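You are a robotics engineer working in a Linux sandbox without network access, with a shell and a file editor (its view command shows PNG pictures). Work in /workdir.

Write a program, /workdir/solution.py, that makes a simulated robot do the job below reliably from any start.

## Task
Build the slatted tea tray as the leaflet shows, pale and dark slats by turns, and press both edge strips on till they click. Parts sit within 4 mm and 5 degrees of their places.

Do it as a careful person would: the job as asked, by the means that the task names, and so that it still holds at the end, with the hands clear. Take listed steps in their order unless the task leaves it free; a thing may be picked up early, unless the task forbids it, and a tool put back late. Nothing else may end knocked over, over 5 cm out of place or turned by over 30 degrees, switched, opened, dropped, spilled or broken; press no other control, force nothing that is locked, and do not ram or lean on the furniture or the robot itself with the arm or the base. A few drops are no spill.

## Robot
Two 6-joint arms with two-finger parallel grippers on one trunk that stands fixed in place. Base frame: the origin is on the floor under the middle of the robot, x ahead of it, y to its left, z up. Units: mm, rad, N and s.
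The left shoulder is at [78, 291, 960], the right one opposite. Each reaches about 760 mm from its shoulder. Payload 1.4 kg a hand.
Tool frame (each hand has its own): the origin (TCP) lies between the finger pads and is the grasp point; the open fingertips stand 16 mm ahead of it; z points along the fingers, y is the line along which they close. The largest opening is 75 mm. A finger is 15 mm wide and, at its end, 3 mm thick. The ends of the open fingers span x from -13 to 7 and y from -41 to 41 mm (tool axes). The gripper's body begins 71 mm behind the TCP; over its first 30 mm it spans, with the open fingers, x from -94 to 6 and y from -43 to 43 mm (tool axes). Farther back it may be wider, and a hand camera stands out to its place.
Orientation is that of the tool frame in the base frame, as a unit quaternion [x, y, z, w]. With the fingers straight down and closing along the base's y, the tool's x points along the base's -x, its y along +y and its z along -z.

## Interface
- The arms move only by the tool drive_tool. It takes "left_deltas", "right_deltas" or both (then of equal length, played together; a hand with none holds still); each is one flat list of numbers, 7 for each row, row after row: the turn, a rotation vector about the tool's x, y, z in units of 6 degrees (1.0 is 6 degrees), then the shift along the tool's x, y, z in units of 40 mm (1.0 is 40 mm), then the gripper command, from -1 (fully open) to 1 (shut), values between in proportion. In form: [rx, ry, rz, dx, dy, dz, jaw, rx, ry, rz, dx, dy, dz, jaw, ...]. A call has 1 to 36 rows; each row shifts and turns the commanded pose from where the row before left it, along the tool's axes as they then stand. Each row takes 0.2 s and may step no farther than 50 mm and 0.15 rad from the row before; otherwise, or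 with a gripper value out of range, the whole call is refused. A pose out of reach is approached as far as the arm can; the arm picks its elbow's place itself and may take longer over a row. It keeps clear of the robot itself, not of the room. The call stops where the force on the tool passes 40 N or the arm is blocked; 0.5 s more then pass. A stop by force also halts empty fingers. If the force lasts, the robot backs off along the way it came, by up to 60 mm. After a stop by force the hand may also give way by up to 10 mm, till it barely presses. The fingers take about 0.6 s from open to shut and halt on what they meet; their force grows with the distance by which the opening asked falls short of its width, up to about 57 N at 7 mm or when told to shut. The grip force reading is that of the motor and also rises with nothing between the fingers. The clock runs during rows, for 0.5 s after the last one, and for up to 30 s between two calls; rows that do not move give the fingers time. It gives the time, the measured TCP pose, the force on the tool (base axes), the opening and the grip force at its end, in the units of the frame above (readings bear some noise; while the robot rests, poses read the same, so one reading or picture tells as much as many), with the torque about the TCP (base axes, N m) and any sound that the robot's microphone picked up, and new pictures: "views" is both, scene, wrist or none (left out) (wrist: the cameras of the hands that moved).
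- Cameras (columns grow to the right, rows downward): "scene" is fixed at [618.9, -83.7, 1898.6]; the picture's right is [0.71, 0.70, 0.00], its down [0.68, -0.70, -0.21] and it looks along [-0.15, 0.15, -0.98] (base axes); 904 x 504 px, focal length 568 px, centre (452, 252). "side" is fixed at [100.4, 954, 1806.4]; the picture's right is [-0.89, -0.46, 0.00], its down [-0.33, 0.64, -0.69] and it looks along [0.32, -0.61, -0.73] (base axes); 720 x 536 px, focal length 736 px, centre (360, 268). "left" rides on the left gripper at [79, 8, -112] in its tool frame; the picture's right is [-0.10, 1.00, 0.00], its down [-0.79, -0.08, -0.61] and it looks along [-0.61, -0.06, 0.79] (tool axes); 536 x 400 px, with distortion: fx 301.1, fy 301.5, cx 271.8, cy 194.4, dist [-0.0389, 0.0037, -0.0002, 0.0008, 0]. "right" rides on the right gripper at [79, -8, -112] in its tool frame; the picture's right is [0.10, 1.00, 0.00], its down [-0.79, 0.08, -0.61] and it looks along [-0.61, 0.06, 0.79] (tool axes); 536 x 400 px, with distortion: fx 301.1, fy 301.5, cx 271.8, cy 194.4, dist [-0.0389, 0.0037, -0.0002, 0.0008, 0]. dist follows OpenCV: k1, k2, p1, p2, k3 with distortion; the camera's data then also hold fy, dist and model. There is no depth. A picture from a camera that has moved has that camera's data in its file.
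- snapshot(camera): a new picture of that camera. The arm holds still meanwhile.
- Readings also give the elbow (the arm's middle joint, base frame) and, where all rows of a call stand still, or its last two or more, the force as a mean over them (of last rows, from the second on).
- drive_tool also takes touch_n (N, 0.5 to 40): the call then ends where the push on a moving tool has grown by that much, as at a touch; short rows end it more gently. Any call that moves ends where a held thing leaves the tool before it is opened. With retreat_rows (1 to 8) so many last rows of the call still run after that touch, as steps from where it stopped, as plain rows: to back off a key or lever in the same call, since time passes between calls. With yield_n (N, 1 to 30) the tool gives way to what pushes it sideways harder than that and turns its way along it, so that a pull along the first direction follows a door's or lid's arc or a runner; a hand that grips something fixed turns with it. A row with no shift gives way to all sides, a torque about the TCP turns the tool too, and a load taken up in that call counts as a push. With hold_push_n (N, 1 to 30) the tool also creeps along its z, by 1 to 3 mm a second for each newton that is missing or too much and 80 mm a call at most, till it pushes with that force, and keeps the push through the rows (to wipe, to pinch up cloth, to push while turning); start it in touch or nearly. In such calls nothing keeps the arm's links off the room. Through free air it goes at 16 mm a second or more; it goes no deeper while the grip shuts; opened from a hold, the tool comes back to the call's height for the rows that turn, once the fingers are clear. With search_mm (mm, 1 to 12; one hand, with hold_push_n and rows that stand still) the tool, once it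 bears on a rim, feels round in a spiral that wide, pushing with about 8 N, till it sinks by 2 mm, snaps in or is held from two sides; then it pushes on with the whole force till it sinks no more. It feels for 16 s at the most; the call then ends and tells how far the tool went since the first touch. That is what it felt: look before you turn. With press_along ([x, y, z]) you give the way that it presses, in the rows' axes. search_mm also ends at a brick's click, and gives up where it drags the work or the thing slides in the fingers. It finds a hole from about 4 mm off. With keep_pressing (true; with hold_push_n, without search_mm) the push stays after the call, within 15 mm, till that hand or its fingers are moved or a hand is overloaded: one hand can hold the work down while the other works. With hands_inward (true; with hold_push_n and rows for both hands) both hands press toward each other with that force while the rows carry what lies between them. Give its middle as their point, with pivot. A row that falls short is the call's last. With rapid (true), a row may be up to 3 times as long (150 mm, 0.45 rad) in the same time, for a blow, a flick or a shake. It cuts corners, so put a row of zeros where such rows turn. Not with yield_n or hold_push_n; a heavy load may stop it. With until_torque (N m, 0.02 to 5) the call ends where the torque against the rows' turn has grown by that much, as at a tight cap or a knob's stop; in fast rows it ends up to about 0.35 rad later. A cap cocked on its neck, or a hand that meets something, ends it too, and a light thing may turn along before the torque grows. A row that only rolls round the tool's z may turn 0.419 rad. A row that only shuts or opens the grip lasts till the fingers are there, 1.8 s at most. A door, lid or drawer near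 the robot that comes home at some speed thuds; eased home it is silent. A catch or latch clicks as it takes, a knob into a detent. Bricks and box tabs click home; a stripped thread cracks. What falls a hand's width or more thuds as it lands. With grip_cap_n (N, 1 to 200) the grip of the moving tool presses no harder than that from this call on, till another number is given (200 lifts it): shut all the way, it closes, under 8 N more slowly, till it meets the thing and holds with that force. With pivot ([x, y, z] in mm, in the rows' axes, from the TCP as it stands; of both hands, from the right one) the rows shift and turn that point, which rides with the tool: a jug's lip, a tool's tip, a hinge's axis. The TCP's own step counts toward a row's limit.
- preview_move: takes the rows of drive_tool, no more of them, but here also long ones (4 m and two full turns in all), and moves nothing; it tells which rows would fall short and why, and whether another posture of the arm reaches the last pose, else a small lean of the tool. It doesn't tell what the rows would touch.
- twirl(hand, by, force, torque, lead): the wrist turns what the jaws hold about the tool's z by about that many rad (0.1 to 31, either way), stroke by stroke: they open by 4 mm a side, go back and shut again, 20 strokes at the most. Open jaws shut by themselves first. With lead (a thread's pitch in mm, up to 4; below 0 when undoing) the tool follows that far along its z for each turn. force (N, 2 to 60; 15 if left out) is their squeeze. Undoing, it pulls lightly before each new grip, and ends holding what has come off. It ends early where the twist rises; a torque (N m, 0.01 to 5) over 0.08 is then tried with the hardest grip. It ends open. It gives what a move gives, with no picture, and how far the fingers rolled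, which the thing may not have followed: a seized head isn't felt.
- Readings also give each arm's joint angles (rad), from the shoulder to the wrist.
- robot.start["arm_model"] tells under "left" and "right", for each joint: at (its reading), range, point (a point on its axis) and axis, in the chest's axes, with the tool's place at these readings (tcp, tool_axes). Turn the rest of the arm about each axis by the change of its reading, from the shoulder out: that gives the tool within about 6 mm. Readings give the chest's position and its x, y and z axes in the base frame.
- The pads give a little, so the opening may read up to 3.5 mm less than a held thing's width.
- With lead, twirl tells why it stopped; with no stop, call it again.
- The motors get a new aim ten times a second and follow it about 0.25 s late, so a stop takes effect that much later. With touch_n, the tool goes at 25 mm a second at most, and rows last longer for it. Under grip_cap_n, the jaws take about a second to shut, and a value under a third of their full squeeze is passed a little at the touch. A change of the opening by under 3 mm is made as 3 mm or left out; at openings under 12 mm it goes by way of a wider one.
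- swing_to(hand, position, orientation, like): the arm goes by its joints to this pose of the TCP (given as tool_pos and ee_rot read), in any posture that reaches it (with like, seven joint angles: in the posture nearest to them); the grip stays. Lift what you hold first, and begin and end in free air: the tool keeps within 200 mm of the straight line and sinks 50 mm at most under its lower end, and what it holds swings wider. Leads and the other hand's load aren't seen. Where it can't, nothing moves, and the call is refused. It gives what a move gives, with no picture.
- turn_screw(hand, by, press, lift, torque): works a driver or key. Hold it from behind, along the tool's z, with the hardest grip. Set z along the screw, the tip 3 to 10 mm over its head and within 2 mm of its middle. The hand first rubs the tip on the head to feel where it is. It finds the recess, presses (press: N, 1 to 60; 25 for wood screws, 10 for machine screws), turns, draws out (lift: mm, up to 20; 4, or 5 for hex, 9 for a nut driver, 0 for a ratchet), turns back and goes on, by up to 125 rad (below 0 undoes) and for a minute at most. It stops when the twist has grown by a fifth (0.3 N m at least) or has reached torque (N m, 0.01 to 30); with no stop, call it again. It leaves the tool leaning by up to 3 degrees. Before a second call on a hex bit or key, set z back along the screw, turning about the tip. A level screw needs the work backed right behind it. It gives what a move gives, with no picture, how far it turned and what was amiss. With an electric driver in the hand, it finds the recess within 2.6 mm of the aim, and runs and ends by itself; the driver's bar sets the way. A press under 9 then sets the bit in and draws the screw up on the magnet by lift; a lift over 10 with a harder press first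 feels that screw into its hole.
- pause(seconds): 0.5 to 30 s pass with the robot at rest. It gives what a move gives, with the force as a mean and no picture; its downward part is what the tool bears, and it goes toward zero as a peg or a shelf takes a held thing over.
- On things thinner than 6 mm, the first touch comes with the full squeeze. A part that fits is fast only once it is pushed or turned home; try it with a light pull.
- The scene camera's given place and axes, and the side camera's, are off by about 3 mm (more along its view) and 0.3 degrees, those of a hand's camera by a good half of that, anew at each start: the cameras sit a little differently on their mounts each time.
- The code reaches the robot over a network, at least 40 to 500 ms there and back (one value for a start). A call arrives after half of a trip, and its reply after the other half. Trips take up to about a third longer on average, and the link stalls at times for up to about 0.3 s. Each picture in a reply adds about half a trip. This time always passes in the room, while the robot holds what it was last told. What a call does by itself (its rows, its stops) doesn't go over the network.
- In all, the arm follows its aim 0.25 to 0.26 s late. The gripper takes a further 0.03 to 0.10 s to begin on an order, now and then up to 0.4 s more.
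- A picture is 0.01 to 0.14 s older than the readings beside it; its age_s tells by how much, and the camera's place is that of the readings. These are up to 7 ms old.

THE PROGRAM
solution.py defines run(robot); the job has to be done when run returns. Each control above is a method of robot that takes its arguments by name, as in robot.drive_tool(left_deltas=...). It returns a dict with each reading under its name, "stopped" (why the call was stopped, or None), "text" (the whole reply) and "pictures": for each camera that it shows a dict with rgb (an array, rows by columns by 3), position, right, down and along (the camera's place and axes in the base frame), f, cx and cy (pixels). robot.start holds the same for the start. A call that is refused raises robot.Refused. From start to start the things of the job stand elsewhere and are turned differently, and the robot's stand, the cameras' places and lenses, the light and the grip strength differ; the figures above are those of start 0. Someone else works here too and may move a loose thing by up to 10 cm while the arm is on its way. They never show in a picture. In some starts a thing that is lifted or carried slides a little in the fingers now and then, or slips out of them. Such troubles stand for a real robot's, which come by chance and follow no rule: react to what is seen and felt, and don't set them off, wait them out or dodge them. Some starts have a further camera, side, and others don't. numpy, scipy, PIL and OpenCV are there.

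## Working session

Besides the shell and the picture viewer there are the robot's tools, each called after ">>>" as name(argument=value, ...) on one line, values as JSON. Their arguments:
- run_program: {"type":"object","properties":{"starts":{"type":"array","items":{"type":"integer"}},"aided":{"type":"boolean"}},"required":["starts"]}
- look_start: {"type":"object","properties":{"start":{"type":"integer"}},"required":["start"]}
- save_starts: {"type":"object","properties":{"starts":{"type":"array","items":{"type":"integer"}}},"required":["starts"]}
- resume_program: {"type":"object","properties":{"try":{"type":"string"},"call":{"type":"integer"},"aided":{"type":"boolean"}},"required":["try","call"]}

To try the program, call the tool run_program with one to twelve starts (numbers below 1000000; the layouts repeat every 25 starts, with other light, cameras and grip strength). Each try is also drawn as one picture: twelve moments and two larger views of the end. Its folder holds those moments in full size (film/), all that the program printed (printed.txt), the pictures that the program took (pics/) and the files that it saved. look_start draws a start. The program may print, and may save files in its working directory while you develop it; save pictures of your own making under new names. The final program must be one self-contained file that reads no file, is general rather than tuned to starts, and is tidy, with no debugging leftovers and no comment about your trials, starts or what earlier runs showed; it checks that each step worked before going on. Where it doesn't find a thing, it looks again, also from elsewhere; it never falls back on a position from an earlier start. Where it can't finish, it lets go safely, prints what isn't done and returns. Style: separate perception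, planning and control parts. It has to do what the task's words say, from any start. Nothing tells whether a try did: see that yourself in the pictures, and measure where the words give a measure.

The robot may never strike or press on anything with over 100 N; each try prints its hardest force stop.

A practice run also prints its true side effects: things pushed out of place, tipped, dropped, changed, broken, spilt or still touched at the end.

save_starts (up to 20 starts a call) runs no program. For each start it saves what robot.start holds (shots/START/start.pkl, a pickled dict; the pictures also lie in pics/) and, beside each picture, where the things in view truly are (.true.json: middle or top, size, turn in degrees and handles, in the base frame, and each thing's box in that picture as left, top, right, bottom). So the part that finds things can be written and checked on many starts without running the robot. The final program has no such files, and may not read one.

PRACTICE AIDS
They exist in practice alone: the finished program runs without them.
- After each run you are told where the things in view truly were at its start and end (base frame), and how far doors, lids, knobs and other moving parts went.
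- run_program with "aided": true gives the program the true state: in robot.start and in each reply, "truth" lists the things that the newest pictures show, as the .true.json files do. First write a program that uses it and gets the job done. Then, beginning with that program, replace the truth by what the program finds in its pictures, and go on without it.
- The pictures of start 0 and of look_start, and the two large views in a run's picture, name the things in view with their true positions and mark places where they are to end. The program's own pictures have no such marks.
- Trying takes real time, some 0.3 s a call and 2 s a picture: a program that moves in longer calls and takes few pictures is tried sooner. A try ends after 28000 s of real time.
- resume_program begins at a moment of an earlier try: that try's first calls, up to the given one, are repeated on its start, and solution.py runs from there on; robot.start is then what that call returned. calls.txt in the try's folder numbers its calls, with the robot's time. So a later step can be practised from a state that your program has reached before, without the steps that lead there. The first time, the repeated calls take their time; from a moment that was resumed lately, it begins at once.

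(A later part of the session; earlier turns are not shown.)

```bash
cd /workdir && wc -l src/*.py && cat src/i_job.py
```

```text
   162 src/a_head.py
   156 src/b_models.py
   312 src/c_fit.py
   134 src/d_survey.py
   138 src/e_kinematics.py
   275 src/f_world.py
   397 src/g_plan.py
   187 src/h_control.py
   430 src/i_job.py
  2191 total


# ======================================================================================
# Control: the hands' skills
# ======================================================================================

class Worker:
    """Carries out plans, looking before and after each step."""

    def __init__(self, robot):
        self.robot, self.world = robot, World(robot.start)
        self.arms = {hand: Arm(robot, hand) for hand in self.world.hands}
        self.calibrated = False

    def other(self, hand):
        return next(each for each in self.world.hands if each is not hand)

    def look(self, *hands, lengthwise=None):
        return self.world.look({hand: self.arms[hand].picture() for hand in hands}, lengthwise)

    def look_for(self, part, *hands):
        """Looks, and makes sure that the part is where it is thought to be."""
        if not (self.look(*hands, lengthwise=None if part.kind is FRAME else part) and self.world.sees(part)):
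            (part if part.state == LOOSE else self.world.frame).lose()
            raise Mishap(f"the {part.kind.name} is not where it was")

    def go(self, hand, tool):
        if np.linalg.norm((hand.pose - tool)[:3, 3]) > 25:
            self.arms[hand].travel(tool)

    def park(self, hand):
        self.go(hand, park_pose(hand))

    def approach(self, hand, tool, watch=None):
        """Goes over a pose, after the other hand has made way; that one may watch from a pose."""
        other = self.other(hand)

        def crowded(own, others):
            return hand.side * (own[1, 3] - others[1, 3]) < 200 and np.linalg.norm((own - others)[:2, 3]) < 330

        if watch is not None:
            self.arms[other].set_opening(75)
        if watch is not None and not crowded(hand.pose, watch):
            self.go(other, watch)
        elif crowded(tool, other.pose):
            self.park(other)
        self.arms[hand].travel(tool)
        if watch is not None:
            self.go(other, watch)

    def survey(self):
        """Finds all that lies loose: with the fixed cameras, and what these miss with the hands' own."""
        world = self.world
        for hand in world.hands:
            self.park(hand)
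        world.survey([world.fixed_view(name, self.robot.snapshot(camera=name)["pictures"][name])
                      for name in world.cameras])
        if world.those(LOST) or not self.calibrated:
            self.look_round()
        world.trust_unmoved()

    def look_round(self):
        """Each hand looks over its half of the table, which also calibrates it."""
        world = self.world
        for hand in world.hands:
            self.arms[hand].set_opening(75)
            for tool in lookout_poses(world, hand):
                self.arms[hand].travel(tool)
                picture = self.arms[hand].picture()
                if (world.look({hand: picture}) or self.calibrated) and world.those(LOST):
                    world.seek([world.hand_view(hand, picture)])
            self.park(hand)
        self.calibrated = True

    def recover(self):
        """Frees both hands after a mishap, and finds out how things stand."""
        for hand in self.world.hands:
            self._back_off(hand)
        for hand in self.world.hands:
            if hand.load:
                self.put_down(hand)
        self.survey()

    def _back_off(self, hand):
        arm = self.arms[hand]
        if arm.overstretched:
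            arm.bend_elbow()
        arm.relax()
        if not hand.load and arm.jaw > 0.9 and hand.opening > 4:
            arm.open_to(hand.opening + 12)
        arm.rise()

    def withdraw(self):
        """Ends with the hands empty and clear of the work, as far as that can be done."""
        for hand, _ in itertools.product(self.world.hands, range(2)):
            try:
                if hand.load or hand.tips_height() < CLEAR_Z - TABLE_Z:
                    self._back_off(hand)
                if hand.load:
                    self.put_down(hand)
                self.park(hand)
            except Mishap as mishap:
                print(f"Setback: {mishap}")

    def put_down(self, hand):
        where = plan_put_down(self.world, hand)
        if where is None:
            raise Mishap(f"there is no room to lay the {hand.load.kind.name} down")
        self.lay_down(hand, where)

    def take(self, part, stance):
        hand, kind = stance.grasp.hand, part.kind
        arm = self.arms[hand]
        part.node.local = stance.where

        def tool(rise=0.0):
            return shifted(part.pose @ stance.grasp.tool, rise * UP)

        arm.set_opening(stance.opening)
        self.approach(hand, tool())
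        self.look_for(part, hand)
        arm.slide(tool(kind.size[2] + 8), rests=1)
        self.look_for(part, hand)
        arm.settle(tool(kind.size[2] + 8), 1.5, 1.0 * DEG)
        arm.slide(tool(4), pace=8)
        arm.settle(tool(4), 2.0, 1.2 * DEG, tries=2, upright=0.7)
        self._touch_down(hand, tool(), on_table=kind is not PAN)
        if hand.pose[2, 3] > tool(7)[2, 3]:
            part.lose()
            raise Mishap(f"the fingers did not get down round the {kind.name}")
        arm.open_to(0)
        if abs(hand.opening - kind.grip_width) > 4:
            part.lose()
            raise Mishap(f"the fingers did not close on the {kind.name}")
        hand.take_load(part)

    def _touch_down(self, hand, tool, on_table):
        """Lowers the fingertips till they rest lightly on what is under them."""
        arm = self.arms[hand]
        arm.trim[2] = -3.5
        arm.slide(shifted(tool, -6 * UP), pace=6)
        if on_table and abs(hand.tips_height()) < 6:
            hand.tips_on_table()
        arm.ease()

    def tool_for(self, hand, where):
        """The tool's pose that has its load at a pose."""
        return where @ inverse(hand.load.node.local)

    def let_go(self, hand, opening):
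        part, hand.load = hand.load, None
        self.arms[hand].open_to(opening)
        return part

    def lay_down(self, hand, where):
        """Sets the load on the table and lets go."""
        arm, part = self.arms[hand], hand.load
        self.approach(hand, self.tool_for(hand, where))
        self.look(hand, lengthwise=part)
        arm.slide(self.tool_for(hand, shifted(where, 8 * UP)))
        arm.settle(self.tool_for(hand, shifted(where, 8 * UP)), 1.5, 0.7 * DEG)
        arm.slide(self.tool_for(hand, shifted(where, -2.5 * UP)), pace=5)
        rest = flat_pose(*part.pose[:2, 3], where[2, 3], yaw_of(part.pose))
        self.let_go(hand, part.kind.grip_width + 10).put(LOOSE, rest, lying(3, 2))
        arm.rise()
        self.look_for(part, hand)

    def carry_out(self, transfer):
        hand = transfer.take.grasp.hand
        self.take(transfer.part, transfer.take)
        if transfer.place is None:
            self.lay_down(hand, transfer.leave.where)
        else:
            self.seat(hand, transfer)

    def seat(self, hand, transfer):
        """Lines the load up over its place in the frame, works it in, and lets go."""
        world, arm, part, watcher = self.world, self.arms[hand], hand.load, self.other(hand)
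        fitting = Fitting(world, part, transfer.place, transfer.leave.where)
        self.approach(hand, fitting.tool(fitting.hover()), watch_pose(watcher, fitting.pose[:3, 3]))
        for _ in range(4):
            self._line_up(hand, fitting)
            if self._work_in(arm, fitting):
                self._look_at_load(hand)
                if fitting.is_in():
                    break
            arm.slide(fitting.tool(fitting.hover(28)), pace=8)
        else:
            raise Mishap(f"the {part.kind.name} does not go in")
        arm.ease()
        rest = shifted(fitting.pose, part.kind.rest_z * UP)
        self.let_go(hand, transfer.leave.opening).put(SEATED, rest, spread((1.5, 1.0, 2.0), (1.5, 1.0, 0.7)), world.frame.node)
        part.place = transfer.place
        arm.rise()
        self.look_for(part, hand, watcher)

    def _look_at_load(self, hand):
        part, frame = hand.load, self.world.frame
        if not (self.look(hand, self.other(hand), lengthwise=part) and self.world.sees(frame)):
            frame.lose()
            raise Mishap("the frame is not where it was")
        if not self.world.sees(part):
            raise Mishap(f"the {part.kind.name} has shifted in the fingers")

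    def _line_up(self, hand, fitting):
        """Comes down over the place, and steers till both hands' cameras show the load in line."""
        arm, hover = self.arms[hand], fitting.hover()

        def in_line(tolerance):
            miss = fitting.offsets() - hover
            return (np.abs(miss[:, :2]) < tolerance).all() and miss[:, 2].mean() < 3 and np.ptp(miss[:, 2]) < 3

        self._look_at_load(hand)
        tool = fitting.tool(fitting.hover(-fitting.hover(0)[0, 2]))
        if hand.room(tool) < 4 or clearance(self.world, tool, hand.opening) < -2:
            raise Mishap(f"the {fitting.kind.name} lies askew in the fingers")
        for _ in range(3):
            for _ in range(3):
                if not in_line(1.0):
                    arm.steer(fitting.tool(hover))
                if arm.lag > 12:
                    raise Mishap(f"something is in the way of the {fitting.kind.name}")
            self._look_at_load(hand)
            if in_line(2.5):
                break

    def _work_in(self, arm, fitting):
        """Lands the load lightly, again and again, till both ends are in and down. Tells whether they are."""
        search, misses = (0, 0, 1.2, -1.2, 2.4, -2.4), 0
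        for _ in range(18):
            start, goal, doubtful = fitting.next_landing(search[misses])
            ends_in, height = fitting.inside().sum(), fitting.heights().max()

            def got_on():
                return fitting.inside().sum() > ends_in if ends_in < 2 else fitting.heights().max() < height - 4

            if misses or (ends_in < 2 and (fitting.heights() < start[:, 2] - 3)[doubtful].any()):
                arm.slide(shifted(fitting.tool(start), 9 * UP), pace=8)
            arm.slide(fitting.tool(goal), pace=5)
            if fitting.is_down() and (not got_on() or fitting.heights().max() < fitting.kind.rest_z + 1.5):
                return True
            landed = fitting.offsets()
            arm.trim += 0.6 * miss_between(fitting.tool(landed), fitting.tool(np.c_[goal[:, :2], landed[:, 2]]))
            if not got_on():
                arm.follow([fitting.tool(offsets) for offsets in fitting.sweep(goal, doubtful)])
            misses = 0 if got_on() else misses + 1
            if misses == len(search):
                break
        return False

    def pull_frame(self, goal):
        """Grips a long wall of the frame and slides it over the table to the goal."""
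        world, frame = self.world, self.world.frame
        plan = plan_pull(world, goal)
        if plan is None:
            raise Mishap("no hand reaches the frame")
        hand, grip = plan
        arm = self.arms[hand]
        arm.set_opening(40)
        self.approach(hand, frame.pose @ grip)
        self.look_for(frame, hand)
        arm.slide(frame.pose @ grip, pace=10)
        arm.settle(frame.pose @ grip, 2.5, 1.5 * DEG, tries=2)
        arm.open_to(0)
        if abs(hand.opening - (91 - INNER_Y)) > 4:
            raise Mishap("the fingers did not close on the frame's wall")
        held = inverse(hand.pose) @ frame.pose
        arm.slide(goal @ grip, pace=6)
        arm.settle(goal @ grip, 6.0, 2 * DEG, tries=2, upright=4, gain=0.9)
        arm.relax()
        reached = hand.pose @ held
        frame.put(LOOSE, flat_pose(*reached[:2, 3], TABLE_Z, yaw_of(reached)), lying(5, 3))
        arm.open_to(36)
        arm.rise()
        self.look_for(frame, hand)

    def hook(self, part):
        """Draws a part nearer with the shut fingertips."""
        push = plan_hook(self.world, part)
        if push is None:
            raise Mishap(f"one {part.kind.name} is out of reach")
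        hand, planned = push.hand, part.pose
        arm = self.arms[hand]

        def tool(rise):
            return shifted(push.tool, (part.pose - planned)[:3, 3] + rise * UP)

        arm.set_opening(0)
        self.approach(hand, tool(0))
        for rise in (35, 18):
            self.look_for(part, hand)
            arm.slide(tool(rise), pace=8, rests=2)
        arm.settle(tool(18), 2.0, 1.5 * DEG)
        arm.trim[2] = -3.5
        for depth in (8, 14, 20):
            arm.slide(tool(-depth), pace=5, rests=1)
            if hand.pose[2, 3] < tool(2)[2, 3]:
                break
        arm.slide(shifted(tool(-depth), push.shift), pace=6)
        part.lose()
        arm.slide(shifted(hand.pose, -6 * unit(push.shift) + 25 * UP))
        self.survey()

    def press_strip(self, part):
        """Presses on the middle of the strip, harder and harder, till it clicks home."""
        spot = np.array([0, 0, STRIP.size[2]])
        push = plan_press(self.world, transform(part.pose, spot))
        if push is None:
            raise Mishap("no hand reaches the edge strip")
        arm = self.arms[push.hand]
        arm.set_opening(0)
        self.approach(push.hand, push.tool)
        self.look_for(self.world.frame, push.hand)
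        outward = unit((part.pose - self.world.frame.pose)[:3, 3] * (1, 1, 0))
        tool = fingertips_at(transform(part.pose, spot) + 3 * outward, push.tool[:3, :3])
        arm.slide(shifted(tool, 8 * UP))
        arm.settle(shifted(tool, 8 * UP), 2.0, 1.5 * DEG)
        for depth in range(24, 140, 6):
            arm.slide(shifted(tool, -depth * UP), pace=4)
            done = part.clicked or arm.force[2] > 32
            part.clicked |= "snap" in arm.heard or "click" in arm.heard
            if done:
                break
        arm.slide(shifted(tool, 18 * UP), pace=10)
        arm.rise()
        if not part.clicked:
            raise Mishap("the edge strip did not click")


# ======================================================================================
# The job
# ======================================================================================

class Job:
    MOST_STEPS, MOST_MISHAPS, MOST_PULLS = 120, 30, 6
    NEAR_ENOUGH, NEAR_FOR_PAN = 445, 505        # of the frame's middle, ahead of the robot

    def __init__(self, robot):
        self.worker = Worker(robot)
        self.world = self.worker.world
        self.pulls = 0

    def open_places(self, kind):
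        filled = [part.place for part in self.world.those(SEATED, kind)]
        return [place for place in range(kind.count) if place not in filled]

    def make_room(self, kind):
        """One step toward having the frame where the hands reach all of it. Tells whether one was taken.

        The strips that lie before the frame are laid aside. While there is no room for that, the
        first parts go in where the frame stands, or else the strips and the frame close up.
        """
        world, worker, x = self.world, self.worker, self.world.frame.pose[0, 3]
        strips = sorted(world.those(LOOSE, STRIP), key=lambda part: part.pose[0, 3])
        if x < self.NEAR_ENOUGH or self.pulls >= self.MOST_PULLS or world.those(SEATED, PALE_SLAT):
            return False
        way = frame_way(world, frame_spot(world, strips))
        strips = [strip for strip in strips if (strip.footprint() & grown(way, 16)).any()]
        for strip in reversed(strips):
            transfer = plan_relay(world, strip, self.open_places(STRIP), grown(way, 12))
            if transfer and transfer.leave.cost < 0.5:
                worker.carry_out(transfer)
                return True
        transfer = plan_direct(world, kind, self.open_places(kind)) if strips and kind in (PAN, BEARER) else None
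        if transfer and transfer.leave.grasp.hand.room(transfer.leave.tool) > 18:
            worker.carry_out(transfer)
            return True
        goal = frame_spot(world)
        for strip in strips if goal[0, 3] > self.NEAR_FOR_PAN else ():
            spot = front_spot(world, strip)
            transfer = None if spot is None else plan_move(world, strip, spot)
            if transfer:
                worker.carry_out(transfer)
                return True
        if goal[0, 3] > x - 15:
            return False
        self.pulls += 1
        worker.pull_frame(goal)
        return True

    def advance(self, kind):
        """One step toward having a further part of this kind in the frame."""
        world, places = self.world, self.open_places(kind)
        parts = sorted(world.those(LOOSE, kind), key=lambda part: part.pose[0, 3])
        if not parts:
            raise Mishap(f"one {kind.name} is not to be seen")
        transfer = plan_direct(world, kind, places) or plan_relay(world, parts[0], places)
        if transfer is None:
            self.worker.hook(parts[0])
            return
        self.worker.carry_out(transfer)

    def step(self):
        """Does the next thing. Tells whether there was one."""
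        if self.world.frame.state == LOST:
            raise Mishap("the frame is not to be seen")
        kinds = [kind for kind in LEAFLET_ORDER if self.open_places(kind)]
        unpressed = [part for part in self.world.those(SEATED, STRIP) if not part.clicked]
        if unpressed and kinds in ([], [STRIP]):
            self.worker.press_strip(unpressed[0])
        elif kinds and not self.make_room(kinds[0]):
            self.advance(kinds[0])
        return bool(kinds or unpressed)

    def do(self):
        mishaps, action = 0, self.worker.survey
        for _ in range(self.MOST_STEPS):
            try:
                if action:
                    action()
                action = None
                if not self.step():
                    break
            except Mishap as mishap:
                print(f"Setback: {mishap}")
                mishaps, action = mishaps + 1, self.worker.recover
                if mishaps > self.MOST_MISHAPS:
                    break
        self.worker.withdraw()
        self.report()

    def report(self):
        undone = [f"{len(self.open_places(kind))} x {kind.name} not in place"
                  for kind in LEAFLET_ORDER if self.open_places(kind)]
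        undone += ["edge strip not clicked home" for part in self.world.those(SEATED, STRIP) if not part.clicked]
        print("Not done: " + "; ".join(undone) if undone else "The tray is built.")


def run(robot):
    Job(robot).do()
```

```bash
cd /workdir && cat src/g_plan.py
```

```text
# ======================================================================================
# Planning: grasps, free spots and pushes
# ======================================================================================

HALF_TURN = flat_pose(0, 0, 0, np.pi)
CLEAR_Z = TABLE_Z + PEG_Z + 16
NEAREST_X = 418.0       # to which the frame's middle is drawn
FAR = 1e3


def clearance(world, tool, opening, ignore=()):
    """The least distance from a hand, coming straight down to a pose, to the things round it."""
    points = transform(tool, hand_points(opening))
    if world.foreign[cells_of(points)].any():
        return -FAR
    least = transform(tool, BODY_POINTS)[:, 2].min() - TABLE_Z
    points = np.vstack([points + rise * UP for rise in (4, 25, 50)])
    points = points[points[:, 2] < CLEAR_Z]
    for part in world.known():
        if part not in ignore and part.state != HELD and len(points):
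            local = transform(inverse(part.pose), points)
            local = local[part.shape.bounds.depth(local) < 10]
            least = min(least, part.shape.depth(local).min()) if len(local) else least
    return least


def shortfall(value, enough, least):
    """A cost that grows from 0 where there is enough to 1 at the least, and is infinite below."""
    return np.inf if value < least else max(0.0, (enough - value) / (enough - least)) ** 2


@dataclass(frozen=True)
class Grasp:
    """The fingers across a part, so far from its middle toward the hand's camera."""

    hand: Hand
    kind: Kind
    offset: float
    pitch: float

    @property
    def tool(self):
        """The tool's pose in the part's frame."""
        height = self.kind.tips_z + 16 * np.cos(self.pitch) + 7 * np.sin(self.pitch)
        return pose((-self.offset - 12 * np.sin(self.pitch), 0, height), hand_axes(0, self.pitch))

    @property
    def cost(self):
        return ((self.pitch - 12 * DEG) / (22 * DEG)) ** 2 + 0.6 * (self.offset / self.kind.grip_range) ** 2


@dataclass
class Stance:
    """A grasp at one pose of a part, with the opening that fits there."""

    grasp: Grasp
    where: np.ndarray
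    opening: float
    cost: float

    @property
    def tool(self):
        return self.where @ self.grasp.tool


def usual_grasps(world, kind):
    return [Grasp(hand, kind, share * kind.grip_range, pitch) for hand in world.hands
            for share in (-0.5, 0, 0.33, 0.66, 1) for pitch in np.arange(5 * DEG, kind.most_pitch + 0.01, 5 * DEG)]


def awkward_grasps(world, kind):
    """Grasps that will do to bring a part nearer: also by its end, and with the hand leaning far."""
    end = kind.grip_range if kind is PAN else min(kind.size[0] / 2 - 12, 90)
    return [Grasp(hand, kind, share * end, pitch * DEG) for hand in world.hands
            for share in (-1, -0.6, -0.3, 0, 0.3, 0.6, 0.8, 1) for pitch in (5, 15, 25, 32, 38, 43, 47)]


def stance(world, part, grasp, where, gaps, least_room, rise=0.0):
    """The better of the two ways round to have this grasp on the part at a pose, or None."""
    options = []
    for turned in (where, where @ HALF_TURN):
        tool = turned @ grasp.tool
        if grasp.hand.kinematics.solve(tool)[1] < -25:
            continue
        room = grasp.hand.room(tool)
        room = min(room, grasp.hand.room(shifted(tool, rise * UP))) if rise and room >= least_room else room
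        for gap in gaps if room >= least_room else ():
            opening = grasp.kind.grip_width + 2 * gap
            clear = clearance(world, tool, opening, [part])
            cost = 2 * shortfall(room, 22, least_room) + shortfall(clear, 5, 1) + 0.08 * (gaps[0] - gap)
            options.append(Stance(grasp, turned, opening, cost))
            if clear > 5:
                break
    return min((option for option in options if option.cost < np.inf), key=lambda option: option.cost, default=None)


def taking(world, part, grasp, where=None):
    return stance(world, part, grasp, part.pose if where is None else where, (9, 6, 4), 9)


def setting(world, part, grasp, where, rise=0.0):
    return stance(world, part, grasp, where, (4,), 8, rise)


def place_pose(world, kind, place):
    return world.frame.pose @ kind.places[place]


def seating(world, part, grasp, place):
    rise = max(part.kind.entry_z, WALL_Z) + 5 - part.kind.places[place][2, 3]
    return setting(world, part, grasp, place_pose(world, part.kind, place), rise)


@dataclass
class Transfer:
    """One hand takes a part and sets it down: in a place of the frame, or on the table."""

    part: Part
    take: Stance
    leave: Stance
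    place: int = None

    @property
    def cost(self):
        return self.take.cost + self.leave.cost + self.take.grasp.cost


def cheapest(options):
    return min(options, key=lambda option: option.cost, default=None)


def plan_direct(world, kind, places):
    """The easiest way to bring a loose part of this kind straight into one of these places."""
    parts, options = world.those(LOOSE, kind), []
    for grasp in usual_grasps(world, kind) if parts else ():
        takes = [(part, take) for part in parts for take in [taking(world, part, grasp)] if take]
        for place in places if takes else ():
            leave = seating(world, parts[0], grasp, place)
            options += [Transfer(part, take, leave, place) for part, take in takes if leave]
    return cheapest(options)


def plan_move(world, part, where):
    """The easiest way to lay a part at a pose on the table."""
    takes = (taking(world, part, grasp) for grasp in usual_grasps(world, part.kind) + awkward_grasps(world, part.kind))
    pairs = [(take, setting(world, part, take.grasp, where)) for take in takes if take]
    return cheapest([Transfer(part, take, leave) for take, leave in pairs if leave])


def free_spots(world, part, margin, reserved=False):
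    """Poses on the table where the part would lie this far from all else, and from reserved cells."""
    free = np.minimum(world.free_distance([part], reserved) - margin, distance_inside(world.table) - 12)
    spots = GRID[::6, ::6].reshape(-1, 2)
    spine = np.linspace(-0.5, 0.5, 13) * (part.kind.size[0] - part.kind.size[1])
    for yaw in np.arange(0, np.pi, 15 * DEG):
        line = spots[:, None] + np.outer(spine, (np.cos(yaw), np.sin(yaw)))
        for x, y in spots[free[cells_of(line)].min(axis=1) > part.kind.size[1] / 2]:
            yield flat_pose(x, y, TABLE_Z, yaw)


def plan_put_down(world, hand):
    """The nearest free spot where a hand can lay its load, as it holds it."""
    part = hand.load
    grip = inverse(part.node.local)
    spots = [where @ turn for where in free_spots(world, part, 14) for turn in (np.eye(4), HALF_TURN)]

    def effort(where):
        radius, turn = np.linalg.norm(where[:2, 3] - hand.kinematics.base), wrap(yaw_of(where) - yaw_of(part.pose))
        return ((radius - 450) / 90) ** 2 + turn ** 2 + np.linalg.norm((where - part.pose)[:2, 3]) / 200

    for where in sorted(spots, key=effort)[:600]:
        if hand.room(where @ grip) > 12 and clearance(world, where @ grip, part.kind.grip_width + 12) > 4:
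            return where
    return None


def plan_relay(world, part, places, reserved=False):
    """A way to lay a part where a hand can take it on to one of the places."""
    takes = [take for grasp in awkward_grasps(world, part.kind) for take in [taking(world, part, grasp)] if take]
    takes = sorted(takes, key=lambda take: take.cost + 0.5 * take.grasp.cost)[:3]
    seats = [seating(world, part, grasp, place) for grasp in usual_grasps(world, part.kind) for place in places]
    seats = sorted(filter(None, seats), key=lambda seat: seat.cost + seat.grasp.cost)
    seats = [next(each for each in seats if each.grasp.pitch == pitch) for pitch in {seat.grasp.pitch for seat in seats}]
    seats.sort(key=lambda seat: seat.cost + seat.grasp.cost)
    if not takes or not seats:
        return None

    def awkwardness(where):
        total = np.linalg.norm((where - part.pose)[:2, 3]) / 400
        for grasp in (takes[0].grasp, seats[0].grasp):
            out = where[:2, 3] - grasp.hand.kinematics.base
            total += ((np.linalg.norm(out) - 450) / 90) ** 2 + 0.3 * np.sin(yaw_of(where) - np.arctan2(*out[::-1])) ** 2
        return total

    options = []
    for where in sorted(free_spots(world, part, 22, reserved), key=awkwardness)[:400]:
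        again = ((taking(world, part, seat.grasp, where), seat) for seat in seats)
        onward = min((Transfer(part, take, seat).cost for take, seat in again if take), default=None)
        for take in takes if onward is not None else ():
            leave = setting(world, part, take.grasp, where)
            if leave:
                options.append((leave.cost + onward + take.cost + 0.02 * len(options), Transfer(part, take, leave)))
                break
        if len(options) >= 20:
            break
    return min(options, key=lambda option: option[0])[1] if options else None


class Fitting:
    """The way of a held part into a place, told by how far its two bearing points lie from theirs.

    Such offsets are two rows of along, across and up. The end under the hand's camera goes in
    first, well clear of the wall before it, and is then drawn up to that wall to let in the other.
    """

    TILT, STEP, CAUGHT = np.array([0.0, 8.5]), 9.0, 4.0

    def __init__(self, world, part, place, where):
        self.world, self.part, self.kind, self.place = world, part, part.kind, place
        self.local = part.kind.places[place]
        if where[:3, 0] @ self.pose[:3, 0] < 0:
            self.local = self.local @ HALF_TURN
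        self.entry = self.kind.entry_z - self.local[2, 3]

    @property
    def pose(self):
        return self.world.frame.pose @ self.local

    def offsets(self):
        points = np.outer(SIDES, (self.kind.bearing, 0, 0))
        return transform(inverse(self.pose) @ self.part.pose, points) - points

    def heights(self):
        return self.offsets()[:, 2]

    def tool(self, offsets):
        """The pose of the tool that has the part at these offsets."""
        _, across, up = (offsets[1] - offsets[0]) / (2 * self.kind.bearing)
        return self.pose @ pose(offsets.mean(axis=0), rotation((0, -up, across))) @ inverse(self.part.node.local)

    def hover(self, rise=5.0):
        """The offsets at which the part is lined up, clear of walls and pegs."""
        height = max(self.kind.entry_z, WALL_Z) + rise - self.local[2, 3]
        return np.c_[np.full(2, self.kind.end_room), np.zeros(2), height + self.TILT]

    def inside(self):
        return self.heights() < self.entry - self.CAUGHT

    def next_landing(self, aside):
        """The offsets from which the next landing starts, those it aims at, and which ends are in doubt."""
        heights, inside, room = self.heights(), self.inside(), self.kind.end_room
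        if inside.all():
            along, doubtful = 0.0, np.ones(2, bool)
            start, goal = np.full(2, heights.max() + 3), np.full(2, max(heights.max() - 14, self.kind.rest_z - 7))
        elif inside.any():
            along, doubtful = -room if inside[0] else room, ~inside
            start, goal = np.where(inside, self.entry - self.STEP - 1, self.entry + 4), np.full(2, self.entry - self.STEP)
        else:
            along, doubtful = room, np.ones(2, bool)
            start, goal = self.entry + 3 + self.TILT, self.entry - self.STEP + self.TILT
        flat = np.c_[np.full(2, along), aside * doubtful]
        return np.c_[flat, start], np.c_[flat, goal], doubtful

    def sweep(self, goal, doubtful):
        """Offsets that wipe the doubtful ends to and fro across their openings, or round them for pegs."""
        phases = np.linspace(0, 4 * np.pi, 17)[1:]
        sizes = np.interp(phases, (0, 1.5, 6, 4 * np.pi), (3, 6.5, 6, 0))
        wipes = np.c_[sizes * np.cos(phases) * (self.kind.end_room == 0) * 0.7, sizes * np.sin(phases), 0 * phases]
        return [goal + np.outer(doubtful, wipe) for wipe in wipes]

    def is_down(self):
        return self.heights().max() < self.kind.rest_z + self.kind.leeway

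    def is_in(self):
        return self.is_down() and (np.abs(self.offsets()[:, :2]) < 3.5).all()


def front_spot(world, strip):
    """The pose nearest the robot at which a strip can lie before the frame, leaving finger room."""
    free = np.minimum(world.free_distance([strip]) - 14, distance_inside(world.table) - 9)
    spine = np.c_[np.zeros(19), np.linspace(-130, 130, 19)]
    sideways = sorted(np.arange(-60, 61, 10), key=abs)
    for x, shift in itertools.product(np.arange(GRID[0, 0, 0], strip.pose[0, 3] - 8, 2.0), sideways):
        y = world.frame.pose[1, 3] + shift
        if free[cells_of(spine + (x, y))].min() > STRIP.size[1] / 2:
            return flat_pose(x, y, TABLE_Z, 90 * DEG)
    return None


def frame_spot(world, ignore=()):
    """The pose nearest the robot to which the frame can be drawn, square to it, leaving finger room."""
    frame, options = world.frame, []
    yaw = yaw_of(frame.pose) + wrap(90 * DEG - yaw_of(frame.pose), np.pi)
    wanted = {STRIP: 26, BEARER: 22}
    gaps = [(distance_inside(~part.footprint()), wanted.get(part.kind, 8), 3 if part.kind is STRIP else 1)
            for part in world.those(LOOSE) if part is not frame and part not in ignore]
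    gaps += [(distance_inside(world.table), 10, 3), (distance_inside(~world.foreign), 10, 3)]
    body = np.stack(np.meshgrid(np.linspace(-150, 150, 31), np.linspace(-91, 91, 19), [0]), axis=-1).reshape(-1, 3)
    x, y = frame.pose[:2, 3]
    for nearer, aside in itertools.product(np.arange(0, max(x - NEAREST_X, 1), 4), np.arange(-40, 41, 5)):
        way = [flat_pose(x - share * nearer, y + share * aside, TABLE_Z, yaw) for share in (0.5, 1)]
        cells = cells_of([transform(where, body) for where in way])
        lacks = [(max(0, gap - distance[cells].min()), gap, weight) for distance, gap, weight in gaps]
        crowding = sum(weight * lack + FAR * (lack > gap) for lack, gap, weight in lacks)
        off_centre = 0.1 * abs(y + aside) + 0.4 * max(0, abs(y + aside - 50) - 80)
        options.append((0.15 * abs(aside) + off_centre + 1.5 * crowding - nearer, way[-1]))
    return min(options, key=lambda option: option[0])[1]


def frame_way(world, goal):
    """The cells over which the frame passes on its way to a goal."""
    return fill_hull(np.vstack([transform(where, FRAME.shape.bounds.corners) for where in (world.frame.pose, goal)]))


def plan_pull(world, goal):
    """The hand, and its pose in the frame's axes, that best draws the frame by a long wall."""
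    options = []
    for hand, side, along, turn, pitch in itertools.product(world.hands, SIDES, (-30, 0, 30), (0, np.pi), (10, 18, 25, 32)):
        grip = pose((along, side * (INNER_Y + 91) / 2, WALL_Z - 1), hand_axes(turn, pitch * DEG))
        room = min(hand.room(where @ grip) for where in (world.frame.pose, goal))
        if room > 4 and clearance(world, world.frame.pose @ grip, 40, [world.frame]) > 2:
            options.append((2 * shortfall(room, 22, 4) + (along / 30) ** 2 + (pitch / 30) ** 2, hand, grip))
    return min(options, key=lambda option: option[0])[1:] if options else None


def fingertips_at(point, axes):
    return pose(point - axes @ TIP, axes)


@dataclass
class Push:
    """The shut fingertips go down at one pose and then along the table by a shift."""

    hand: Hand
    tool: np.ndarray
    shift: np.ndarray
    cost: float


def plan_hook(world, part):
    """A push that brings a part which lies beyond any grasp nearer: from behind it, or else on its end."""
    hand = min(world.hands, key=lambda hand: np.linalg.norm(part.pose[:2, 3] - hand.kinematics.base))
    out = np.r_[part.pose[:2, 3] - hand.kinematics.base, 0]
    along, across = (part.pose[:3, k] * np.sign(part.pose[:3, k] @ out) for k in (0, 1))
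    length, width = part.kind.size[:2] / 2
    radius, out = np.linalg.norm(out), unit(out)
    slant = along @ out
    pushes = [(-share * length * along + (width + behind) * across, -unit(across + out), reach, cost + extra)
              for behind, extra in ((11, 0), (7, 0.6), (4, 1.5))
              for share, reach, cost in ((0, np.clip(radius - 460, 50, 130), 6 * slant ** 2), (0.35, 80, 1.5), (0.75, 60, 2))]
    pushes += [(end * (length + 14) * along - 2 * across, -unit(end * along + 0.6 * across), 55, 6 + end * slant)
               for end in SIDES]
    on_table, options = distance_inside(world.table) > 30, []
    pushes = [push for push in pushes if on_table[cells_of(part.pose[:3, 3] + push[1] * push[2])]]
    for (offset, way, reach, cost), lean, spin in itertools.product(pushes, range(10, 62, 3), (-85, 85)):
        point = part.pose[:3, 3] + offset + 4.5 * UP
        heading = np.arctan2(*(point[:2] - hand.kinematics.base)[::-1])
        tool = fingertips_at(point, hand_axes(heading, lean * DEG) @ rotation((0, 0, spin * DEG)))
        if hand.kinematics.solve(tool)[1] < -25 or way @ tool[:3, 0] < -0.5:
            continue
        cost += shortfall(hand.room(tool), 14, 4) + (lean / 40) ** 2
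        if cost < np.inf:
            clear = min(clearance(world, shifted(tool, share * reach * way), 0, [part]) for share in (0, 0.5))
            options.append(Push(hand, tool, reach * way, cost + shortfall(clear, 5, 0)))
    return cheapest([option for option in options if option.cost < np.inf])


def plan_press(world, point):
    """The hand and pose whose shut fingertips press most squarely on a point."""
    options = []
    for hand, yaw, pitch in itertools.product(world.hands, range(-60, 61, 30), range(8, 41, 4)):
        heading = np.arctan2(*(point[:2] - hand.kinematics.base)[::-1])
        axes = hand_axes(heading, pitch * DEG) @ rotation((0, 0, yaw * DEG))
        tool = fingertips_at(point, axes)
        cost = shortfall(hand.room(tool), 25, 6) + (pitch / 20) ** 2 + (yaw / 90) ** 2
        options.append(Push(hand, tool, -UP, cost))
    return cheapest([option for option in options if option.cost < np.inf])


def park_pose(hand):
    return hand.kinematics.from_polar(hand.side * 62 * DEG, 250, 990, 0, 5 * DEG)


def watch_pose(hand, point, distance=275.0):
    """A pose from which the hand's camera looks at a point from the hand's own side."""
    bearing = -hand.side * 58 * DEG
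    position = point[:2] - distance * np.array([np.cos(bearing), np.sin(bearing)])
    return pose(np.r_[position, TABLE_Z + 190], hand_axes(bearing, 28 * DEG))


def lookout_poses(world, hand):
    """Poses from which a hand's camera surveys its half of the table."""
    y = world.frame.pose[1, 3] if world.frame.state != LOST else 0.0
    return [pose((x, y + hand.side * aside, TABLE_Z + height), hand_axes(-hand.side * yaw * DEG, pitch * DEG))
            for x, aside, height, yaw, pitch in ((390, 130, 200, 30, 10), (420, 230, 150, 85, 15), (500, 270, 200, 0, 25))]
```

```bash
cd /workdir && cat src/a_head.py src/f_world.py
```

```text
"""Builds the slatted tea tray with two arms.

Parts of this file: geometry, the kit's and the robot's models, perception, planning, control
and the job itself. Lengths are in mm and poses are 4 x 4 matrices in the base frame.
"""
import functools
import itertools
from dataclasses import dataclass

import cv2
import numpy as np
from scipy.spatial import ConvexHull
from scipy.spatial.transform import Rotation

# ======================================================================================
# Geometry
# ======================================================================================

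DEG = np.pi / 180
UP = np.array([0.0, 0.0, 1.0])


def rotation(vector):
    return cv2.Rodrigues(np.asarray(vector, float))[0]


def rotation_vector(matrix):
    return Rotation.from_matrix(matrix).as_rotvec()


def pose(position=(0, 0, 0), axes=None):
    matrix = np.eye(4)
    matrix[:3, 3] = position
    if axes is not None:
        matrix[:3, :3] = axes
    return matrix


def flat_pose(x, y, z, yaw=0.0):
    return pose((x, y, z), rotation((0, 0, yaw)))


def inverse(matrix):
    return pose(-matrix[:3, :3].T @ matrix[:3, 3], matrix[:3, :3].T)


def transform(matrix, points):
    return np.asarray(points) @ matrix[:3, :3].T + matrix[:3, 3]


def step_pose(step):
    """The pose for six numbers: a shift and a rotation vector."""
    return pose(step[:3], rotation(step[3:]))


def step_between(start, end):
    """The shift and rotation vector from one pose to another, in the first one's axes."""
    relative = inverse(start) @ end
    return np.r_[relative[:3, 3], rotation_vector(relative[:3, :3])]


def shifted(matrix, shift):
    return pose(matrix[:3, 3] + shift, matrix[:3, :3])


def blend(start, end, share):
    return start @ step_pose(step_between(start, end) * share)


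def yaw_of(matrix):
    return np.arctan2(matrix[1, 0], matrix[0, 0])


def wrap(angle, period=2 * np.pi):
    return (angle + period / 2) % period - period / 2


def unit(vectors):
    return vectors / np.maximum(np.linalg.norm(vectors, axis=-1, keepdims=True), 1e-9)


def spread(shift, turn_deg):
    """Six standard deviations, from those of the shift and of the turn."""
    return np.r_[np.ones(3) * shift, np.ones(3) * turn_deg * DEG]


class Solid:
    """A convex piece of one material."""

    def __init__(self, corners, material):
        self.corners = np.asarray(corners, float)
        self.material = material
        self.hull = ConvexHull(self.corners)
        self.planes = np.unique(np.round(self.hull.equations, 5) + 0.0, axis=0)

    def depth(self, points):
        """Roughly how far the points lie outside; below zero inside."""
        return (points @ self.planes[:, :3].T + self.planes[:, 3]).max(axis=-1)

    def edges(self):
        """Each edge's two ends and the normals of its two faces."""
        normals = self.hull.equations[:, :3]
        for face, corners in enumerate(self.hull.simplices):
            for k, other in enumerate(self.hull.neighbors[face]):
                if face < other and normals[face] @ normals[other] < 0.999:
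                    start, end = self.corners[np.delete(corners, k)]
                    yield start, end, normals[face], normals[other]

    def hit(self, origin, rays):
        """Where rays from one origin enter (inf for a miss), and the normal there."""
        slope = rays @ self.planes[:, :3].T
        slope[np.abs(slope) < 1e-9] = 1e-9
        reach = -(self.planes[:, :3] @ origin + self.planes[:, 3]) / slope
        entries = np.where(slope < 0, reach, -np.inf)
        face, entry = entries.argmax(axis=1), entries.max(axis=1)
        leave = np.where(slope > 0, reach, np.inf).min(axis=1)
        return np.where((entry < leave) & (entry > 0), entry, np.inf), self.planes[face, :3]


def box(xs, ys, zs, material):
    return Solid(list(itertools.product(xs, ys, zs)), material)


def ring(x, y, z, radius, count):
    angles = (np.arange(count) + 0.5) * 2 * np.pi / count
    return np.c_[x + radius * np.cos(angles), y + radius * np.sin(angles), np.full(count, z)]


class Shape:
    """A union of solids, with points along its edges that can be sought in pictures."""

    def __init__(self, solids, spacing=None):
        self.solids = solids
        corners = np.vstack([solid.corners for solid in solids])
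        self.low, self.high = corners.min(axis=0), corners.max(axis=0)
        self.bounds = box(*zip(self.low - 0.1, self.high + 0.1), None)
        self.points = np.zeros((0, 3))
        if spacing:
            self._sample_edges(spacing)

    def _sample_edges(self, spacing):
        found = []
        for solid in self.solids:
            for start, end, first, second in solid.edges():
                length = np.linalg.norm(end - start)
                if length < 1.0:
                    continue
                count = int(np.ceil(length / spacing))
                along = (end - start) / length
                points = start + np.outer((np.arange(count) + 0.5) / count, end - start)
                bare = np.ones(count, bool)
                for normal, other in ((first, second), (second, first)):
                    probes = points + 0.1 * (normal - unit(other - normal * (other @ normal)))
                    for neighbour in self.solids:
                        if neighbour is not solid and neighbour.material == solid.material:
                            bare &= neighbour.depth(probes) > 0
                found += [np.r_[point, along * length / count, first, second] for point in points[bare]]
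        found = np.array(found)
        self.points, self.tangents, self.first_faces, self.second_faces = np.split(found, 4, axis=1)

    def depth(self, points):
        return np.min([solid.depth(points) for solid in self.solids], axis=0)


# ======================================================================================
# Perception: what is known of the parts and the hands
# ======================================================================================

LOST, LOOSE, HELD, SEATED = "lost", "loose", "held", "seated"


def lying(shift, turn_deg):
    """The spread of a part that lies flat."""
    return spread((shift, shift, 0.05), (0.02, 0.02, turn_deg))


USUAL_SPREAD = {LOOSE: lying(0.8, 0.5), HELD: spread((0.4, 0.1, 0.3), (0.2, 0.4, 0.1)),
                SEATED: spread((0.6, 0.4, 0.3), (0.4, 0.2, 0.2))}
NEW_GRIP_SPREAD = spread((1.2, 1.2, 0.8), (1.0, 1.0, 0.6))
SLID_GRIP_SPREAD = spread((4.0, 0.3, 4.0), (0.6, 4.0, 0.3))


class Part(Body):
    def __init__(self, kind):
        super().__init__(kind.shape, Node(pose()))
        self.kind, self.state, self.sigma = kind, LOST, None
        self.place = None           # its number among the kind's places, once it is seated
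        self.match = None           # the share of its edges found in the last look, if it was in view
        self.maybe_unmoved = False  # it is lost, but no picture has shown it gone
        self.clicked = False

    def put(self, state, where, sigma, parent=None):
        self.state, self.sigma, self.node.parent = state, sigma, parent
        self.node.expect(where if parent is None else inverse(parent.pose) @ where, sigma)

    def lose(self):
        """It is no longer known where the part is; its pose is where it was last."""
        self.maybe_unmoved, self.place = self.state == LOOSE, None
        self.put(LOST, self.pose, None)

    def footprint(self, where=None):
        return fill_hull(transform(self.pose if where is None else where, self.shape.bounds.corners))


class Hand:
    def __init__(self, name, start):
        self.name, self.side = name, 1 if name == "left" else -1
        self.kinematics = Kinematics(start["arm_model"][name], np.array(start["chest position"]))
        reading = self.reading_in(start)
        self.calibration = Calibration(self.kinematics, reading)
        self.opening = start[name + "_opening"]
        self.node = Node(reading)
        self.mount = inverse(reading) @ camera_pose(start["pictures"][name])
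        self.camera = Node(self.mount, parent=self.node)
        self.load, self.grip_is_new = None, False

    def reading_in(self, reply):
        return pose(reply[self.name + "_tool_pos"], Rotation.from_quat(reply[self.name + "_ee_rot"]).as_matrix())

    def note(self, reading):
        self.calibration.follow(reading)
        self.node.local = self.calibration.true_pose(reading)

    @property
    def reading(self):
        return self.calibration.reading

    @property
    def pose(self):
        return self.node.pose

    def take_load(self, part):
        """The fingers have shut on a part, which they centre and square."""
        held = inverse(self.pose) @ part.pose
        along, across = unit(held[:3, 0] * (1, 0, 1)), np.array([0, np.sign(held[1, 1]), 0])
        held = pose(held[:3, 3] * (1, 0, 1), np.c_[along, across, np.cross(along, across)])
        part.put(HELD, self.pose @ held, NEW_GRIP_SPREAD, self.node)
        self.load, self.grip_is_new = part, True

    def drop_load(self):
        self.load.lose()
        self.load = None

    def _move_tool(self, shift):
        """The fingers lie by this shift from where they were thought to, as seen from the camera."""
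        for node in [self.camera] + ([self.load.node] if self.load else []):
            node.local = pose(-shift) @ node.local
        self.calibration.move_tool(shift)
        self.note(self.reading)

    def centre_on_load(self):
        """A held part lies midway between the pads, which tells how far aside the camera truly sits."""
        aside = inverse(self.load.node.local)[1, 3] * -self.load.node.local[1, 1]
        self._move_tool(np.array([0, 0.6 * aside, 0]))
        self.grip_is_new = False

    def tips_height(self):
        return transform(self.pose, hand_points(0))[:, 2].min() - TABLE_Z

    def tips_on_table(self):
        """The fingertips touch the table, which tells how far ahead of the camera they truly are."""
        self._move_tool(np.array([0, 0, 0.6 * np.clip(self.tips_height() + 0.7, -3, 3)]))

    def room(self, tool):
        """How much reach the arm has to spare at a true pose."""
        return self.kinematics.solve(self.calibration.reading_for(tool, 2))[1]


class World:
    LEAST_POINTS = 14
    GOOD_MATCH = 0.55

    def __init__(self, start):
        self.hands = [Hand(name, start) for name in ("left", "right")]
        self.parts = [Part(kind) for kind in KINDS for _ in range(kind.count)]
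        self.frame = self.parts[0]
        self.cameras = {name: Node(camera_pose(picture), spread((3, 3, 5), 0.3))
                        for name, picture in start["pictures"].items() if name in ("scene", "side")}
        self.overview = self.table = self.ground = None
        self.foreign = np.ones(GRID.shape[:2], bool)

    def those(self, state, kind=None):
        return [part for part in self.parts if part.state == state and kind in (None, part.kind)]

    def known(self):
        unknown = (LOST, SEATED) if self.frame.state == LOST else (LOST,)
        return [part for part in self.parts if part.state not in unknown]

    def _screens(self, viewer):
        return [body for hand in self.hands for body in hand_bodies(hand.node, hand.opening, hand is viewer)]

    def fixed_view(self, name, picture):
        return View(picture, self.cameras[name], self._screens(None), self.ground)

    def hand_view(self, hand, picture):
        return View(picture, hand.camera, self._screens(hand), self.ground)

    def free_distance(self, ignore=(), reserved=False):
        """For each cell of the table, the distance to the nearest thing on it or reserved cell."""
        taken = self.foreign | reserved
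        for part in self.those(LOOSE):
            if part not in ignore:
                taken |= part.footprint()
        return distance_inside(~taken)

    def survey(self, views):
        """Notes which parts the views show gone, and then seeks all lost parts in them."""
        for view in views if self.known() else ():
            top = self._aligned(view)
            for part in self.parts:
                if (part.state == LOOSE or part.state == LOST and part.maybe_unmoved) and top.shows_gone(part):
                    part.lose()
                    part.maybe_unmoved = False
        self.seek(views)

    def seek(self, views):
        for view in views:
            if view.node is self.cameras["scene"]:
                self.overview = TopView(view)
                self.table = self.overview.table_top() if self.table is None else self.table
            if self.those(LOST):
                self._find_lost(self._aligned(view))
            self._map_table()

    def _aligned(self, view):
        """The view from above, with a fixed camera's place corrected by the parts that are known."""
        if view.node.parent is None:
            fit([view], self.known(), self.known(), [view.node], ((9, 6), (4, 2)))
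        return TopView(view)

    def _find_lost(self, top):
        fresh = []
        for kind in KINDS:
            lost = self.those(LOST, kind)
            materials = (WALNUT, PALE, BLACK) if kind is FRAME and self.those(SEATED) else (kind.material,)
            for part, where in zip(lost, top.find(kind, len(lost), self.known(), self.table, materials) if lost else ()):
                yaw = yaw_of(part.pose) + wrap(yaw_of(where) - yaw_of(part.pose), np.pi)
                part.put(LOOSE, flat_pose(*where[:3, 3], yaw), lying(5, 3))
                fresh.append(part)
        if fresh:
            fit([top.view], self.known(), self.known(), [part.node for part in fresh], ((6, 4), (3, 2)))
        for part in fresh:
            part.sigma = lying(2, 1.5)

    def _map_table(self):
        """What the last overview shows on the table besides the kit's parts is foreign."""
        top = self.overview
        explained = np.any([grown(top.silhouette(part, 0.0), 12) for part in self.known()] + [top.bare], axis=0)
        self.foreign &= grown(distance_inside(~explained & (distance_inside(self.table) > 12)) > 5, 8)
        self.ground = (distance_inside(self.table) > 6) & ~self.foreign

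    def trust_unmoved(self):
        """Parts that are found nowhere else, and that no view shows gone, still lie where they lay."""
        for part in self.those(LOST):
            if part.maybe_unmoved:
                part.put(LOOSE, part.pose, lying(3, 2))

    def look(self, pictures, lengthwise=None):
        """Fits the hands and the parts to the hand cameras' pictures. Tells whether they fitted."""
        parts = self.known()
        for part in parts:
            part.node.expect(part.node.local, part.sigma)
        views = {hand: self.hand_view(hand, picture) for hand, picture in pictures.items()}
        for hand in views:
            hand.calibration.expect(hand.node)
        for hand, view in views.items():
            self._aim_roughly(hand, view)
        nodes = [hand.node for hand in views] + [part.node for part in parts]
        outlines = fit(views.values(), parts, parts, nodes, ((10, 6), (4, 2.5)))
        if lengthwise:
            shift = length_search(lengthwise, [each for each in outlines if each.body is lengthwise], 16)
            if shift:
                lengthwise.node.expect(lengthwise.node.local @ pose((shift, 0, 0)), lengthwise.sigma)
        for hand in views:
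            if hand.load:
                self._follow_slide(hand.load, views.values())
        outlines = fit(views.values(), parts, parts, nodes, ((2.5, 2),))
        return self._accept(views, outlines)

    def _follow_slide(self, part, views):
        """Moves a held part in the plane of the pads, if the pictures clearly fit better that way."""
        node = part.node
        prior, grip = node.mean, node.local

        def trial(start, sigma, reaches):
            node.expect(start, sigma)
            return self._match(fit(views, [part], self.known(), [node], reaches)) or 0.0, node.local

        match = trial(grip, part.sigma, ((2,),))[0]
        pads, trials = pose(TIP * 0.7), []
        for turn, out in itertools.product(sorted(range(-28, 29, 4), key=abs), (0, 6)) if match < 0.7 else ():
            start = pads @ step_pose(np.array([0, 0, out, 0, turn * DEG, 0])) @ inverse(pads) @ grip
            trials.append(trial(start, SLID_GRIP_SPREAD, ((12, 8), (5, 2))))
        best, slid = max(trials, key=lambda each: each[0], default=(0.0, None))
        if best > max(match + 0.15, self.GOOD_MATCH):
            node.expect(slid, NEW_GRIP_SPREAD)
        else:
            node.expect(prior, part.sigma)
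            node.local = grip

    def _aim_roughly(self, hand, view):
        """Turns a hand whose pose is still vague till the picture roughly fits."""
        sigma = np.sqrt(np.diag(hand.node.covariance))
        reach = min(2.5 * np.hypot(sigma[:3].max() / 170, sigma[3:].max()), 10 * DEG)
        parts = self.known()
        outlines = outlines_of([view], [part for part in parts if part.state != HELD], parts)
        if reach > 2 * DEG and sum(map(len, outlines)) > self.LEAST_POINTS:
            steps = int(min(2.5 * sigma[3:].max() / (2 * DEG), 3))
            turn = slide_search(view, outlines, reach, np.arange(-steps, steps + 1) * 2 * DEG)
            hand.node.local = hand.camera.pose @ turn @ inverse(hand.camera.local)

    def _match(self, outlines):
        found, count = sum((outline.support() for outline in outlines), np.zeros(2))
        return found / count if count >= self.LEAST_POINTS else None

    def _accept(self, views, outlines):
        fitted = True
        for hand, view in views.items():
            match = self._match([each for each in outlines if each.view is view and each.body.state != HELD])
            if match is not None and match > 0.45:
                hand.calibration.learn(hand.node)
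            else:
                hand.node.local, fitted = hand.node.mean, False
        for part in self.known():
            part.match = self._match([outline for outline in outlines if part.node in outline.body.node.chain()])
            if fitted and self.sees(part):
                seen = np.sqrt(np.diag(part.node.covariance))
                part.sigma = np.maximum(seen, USUAL_SPREAD[part.state])
            else:
                part.node.local = part.node.mean
        for hand in views:
            if fitted and hand.load and hand.grip_is_new and self.sees(hand.load):
                hand.centre_on_load()
        return fitted

    def sees(self, part):
        return part.match is not None and part.match > self.GOOD_MATCH
```

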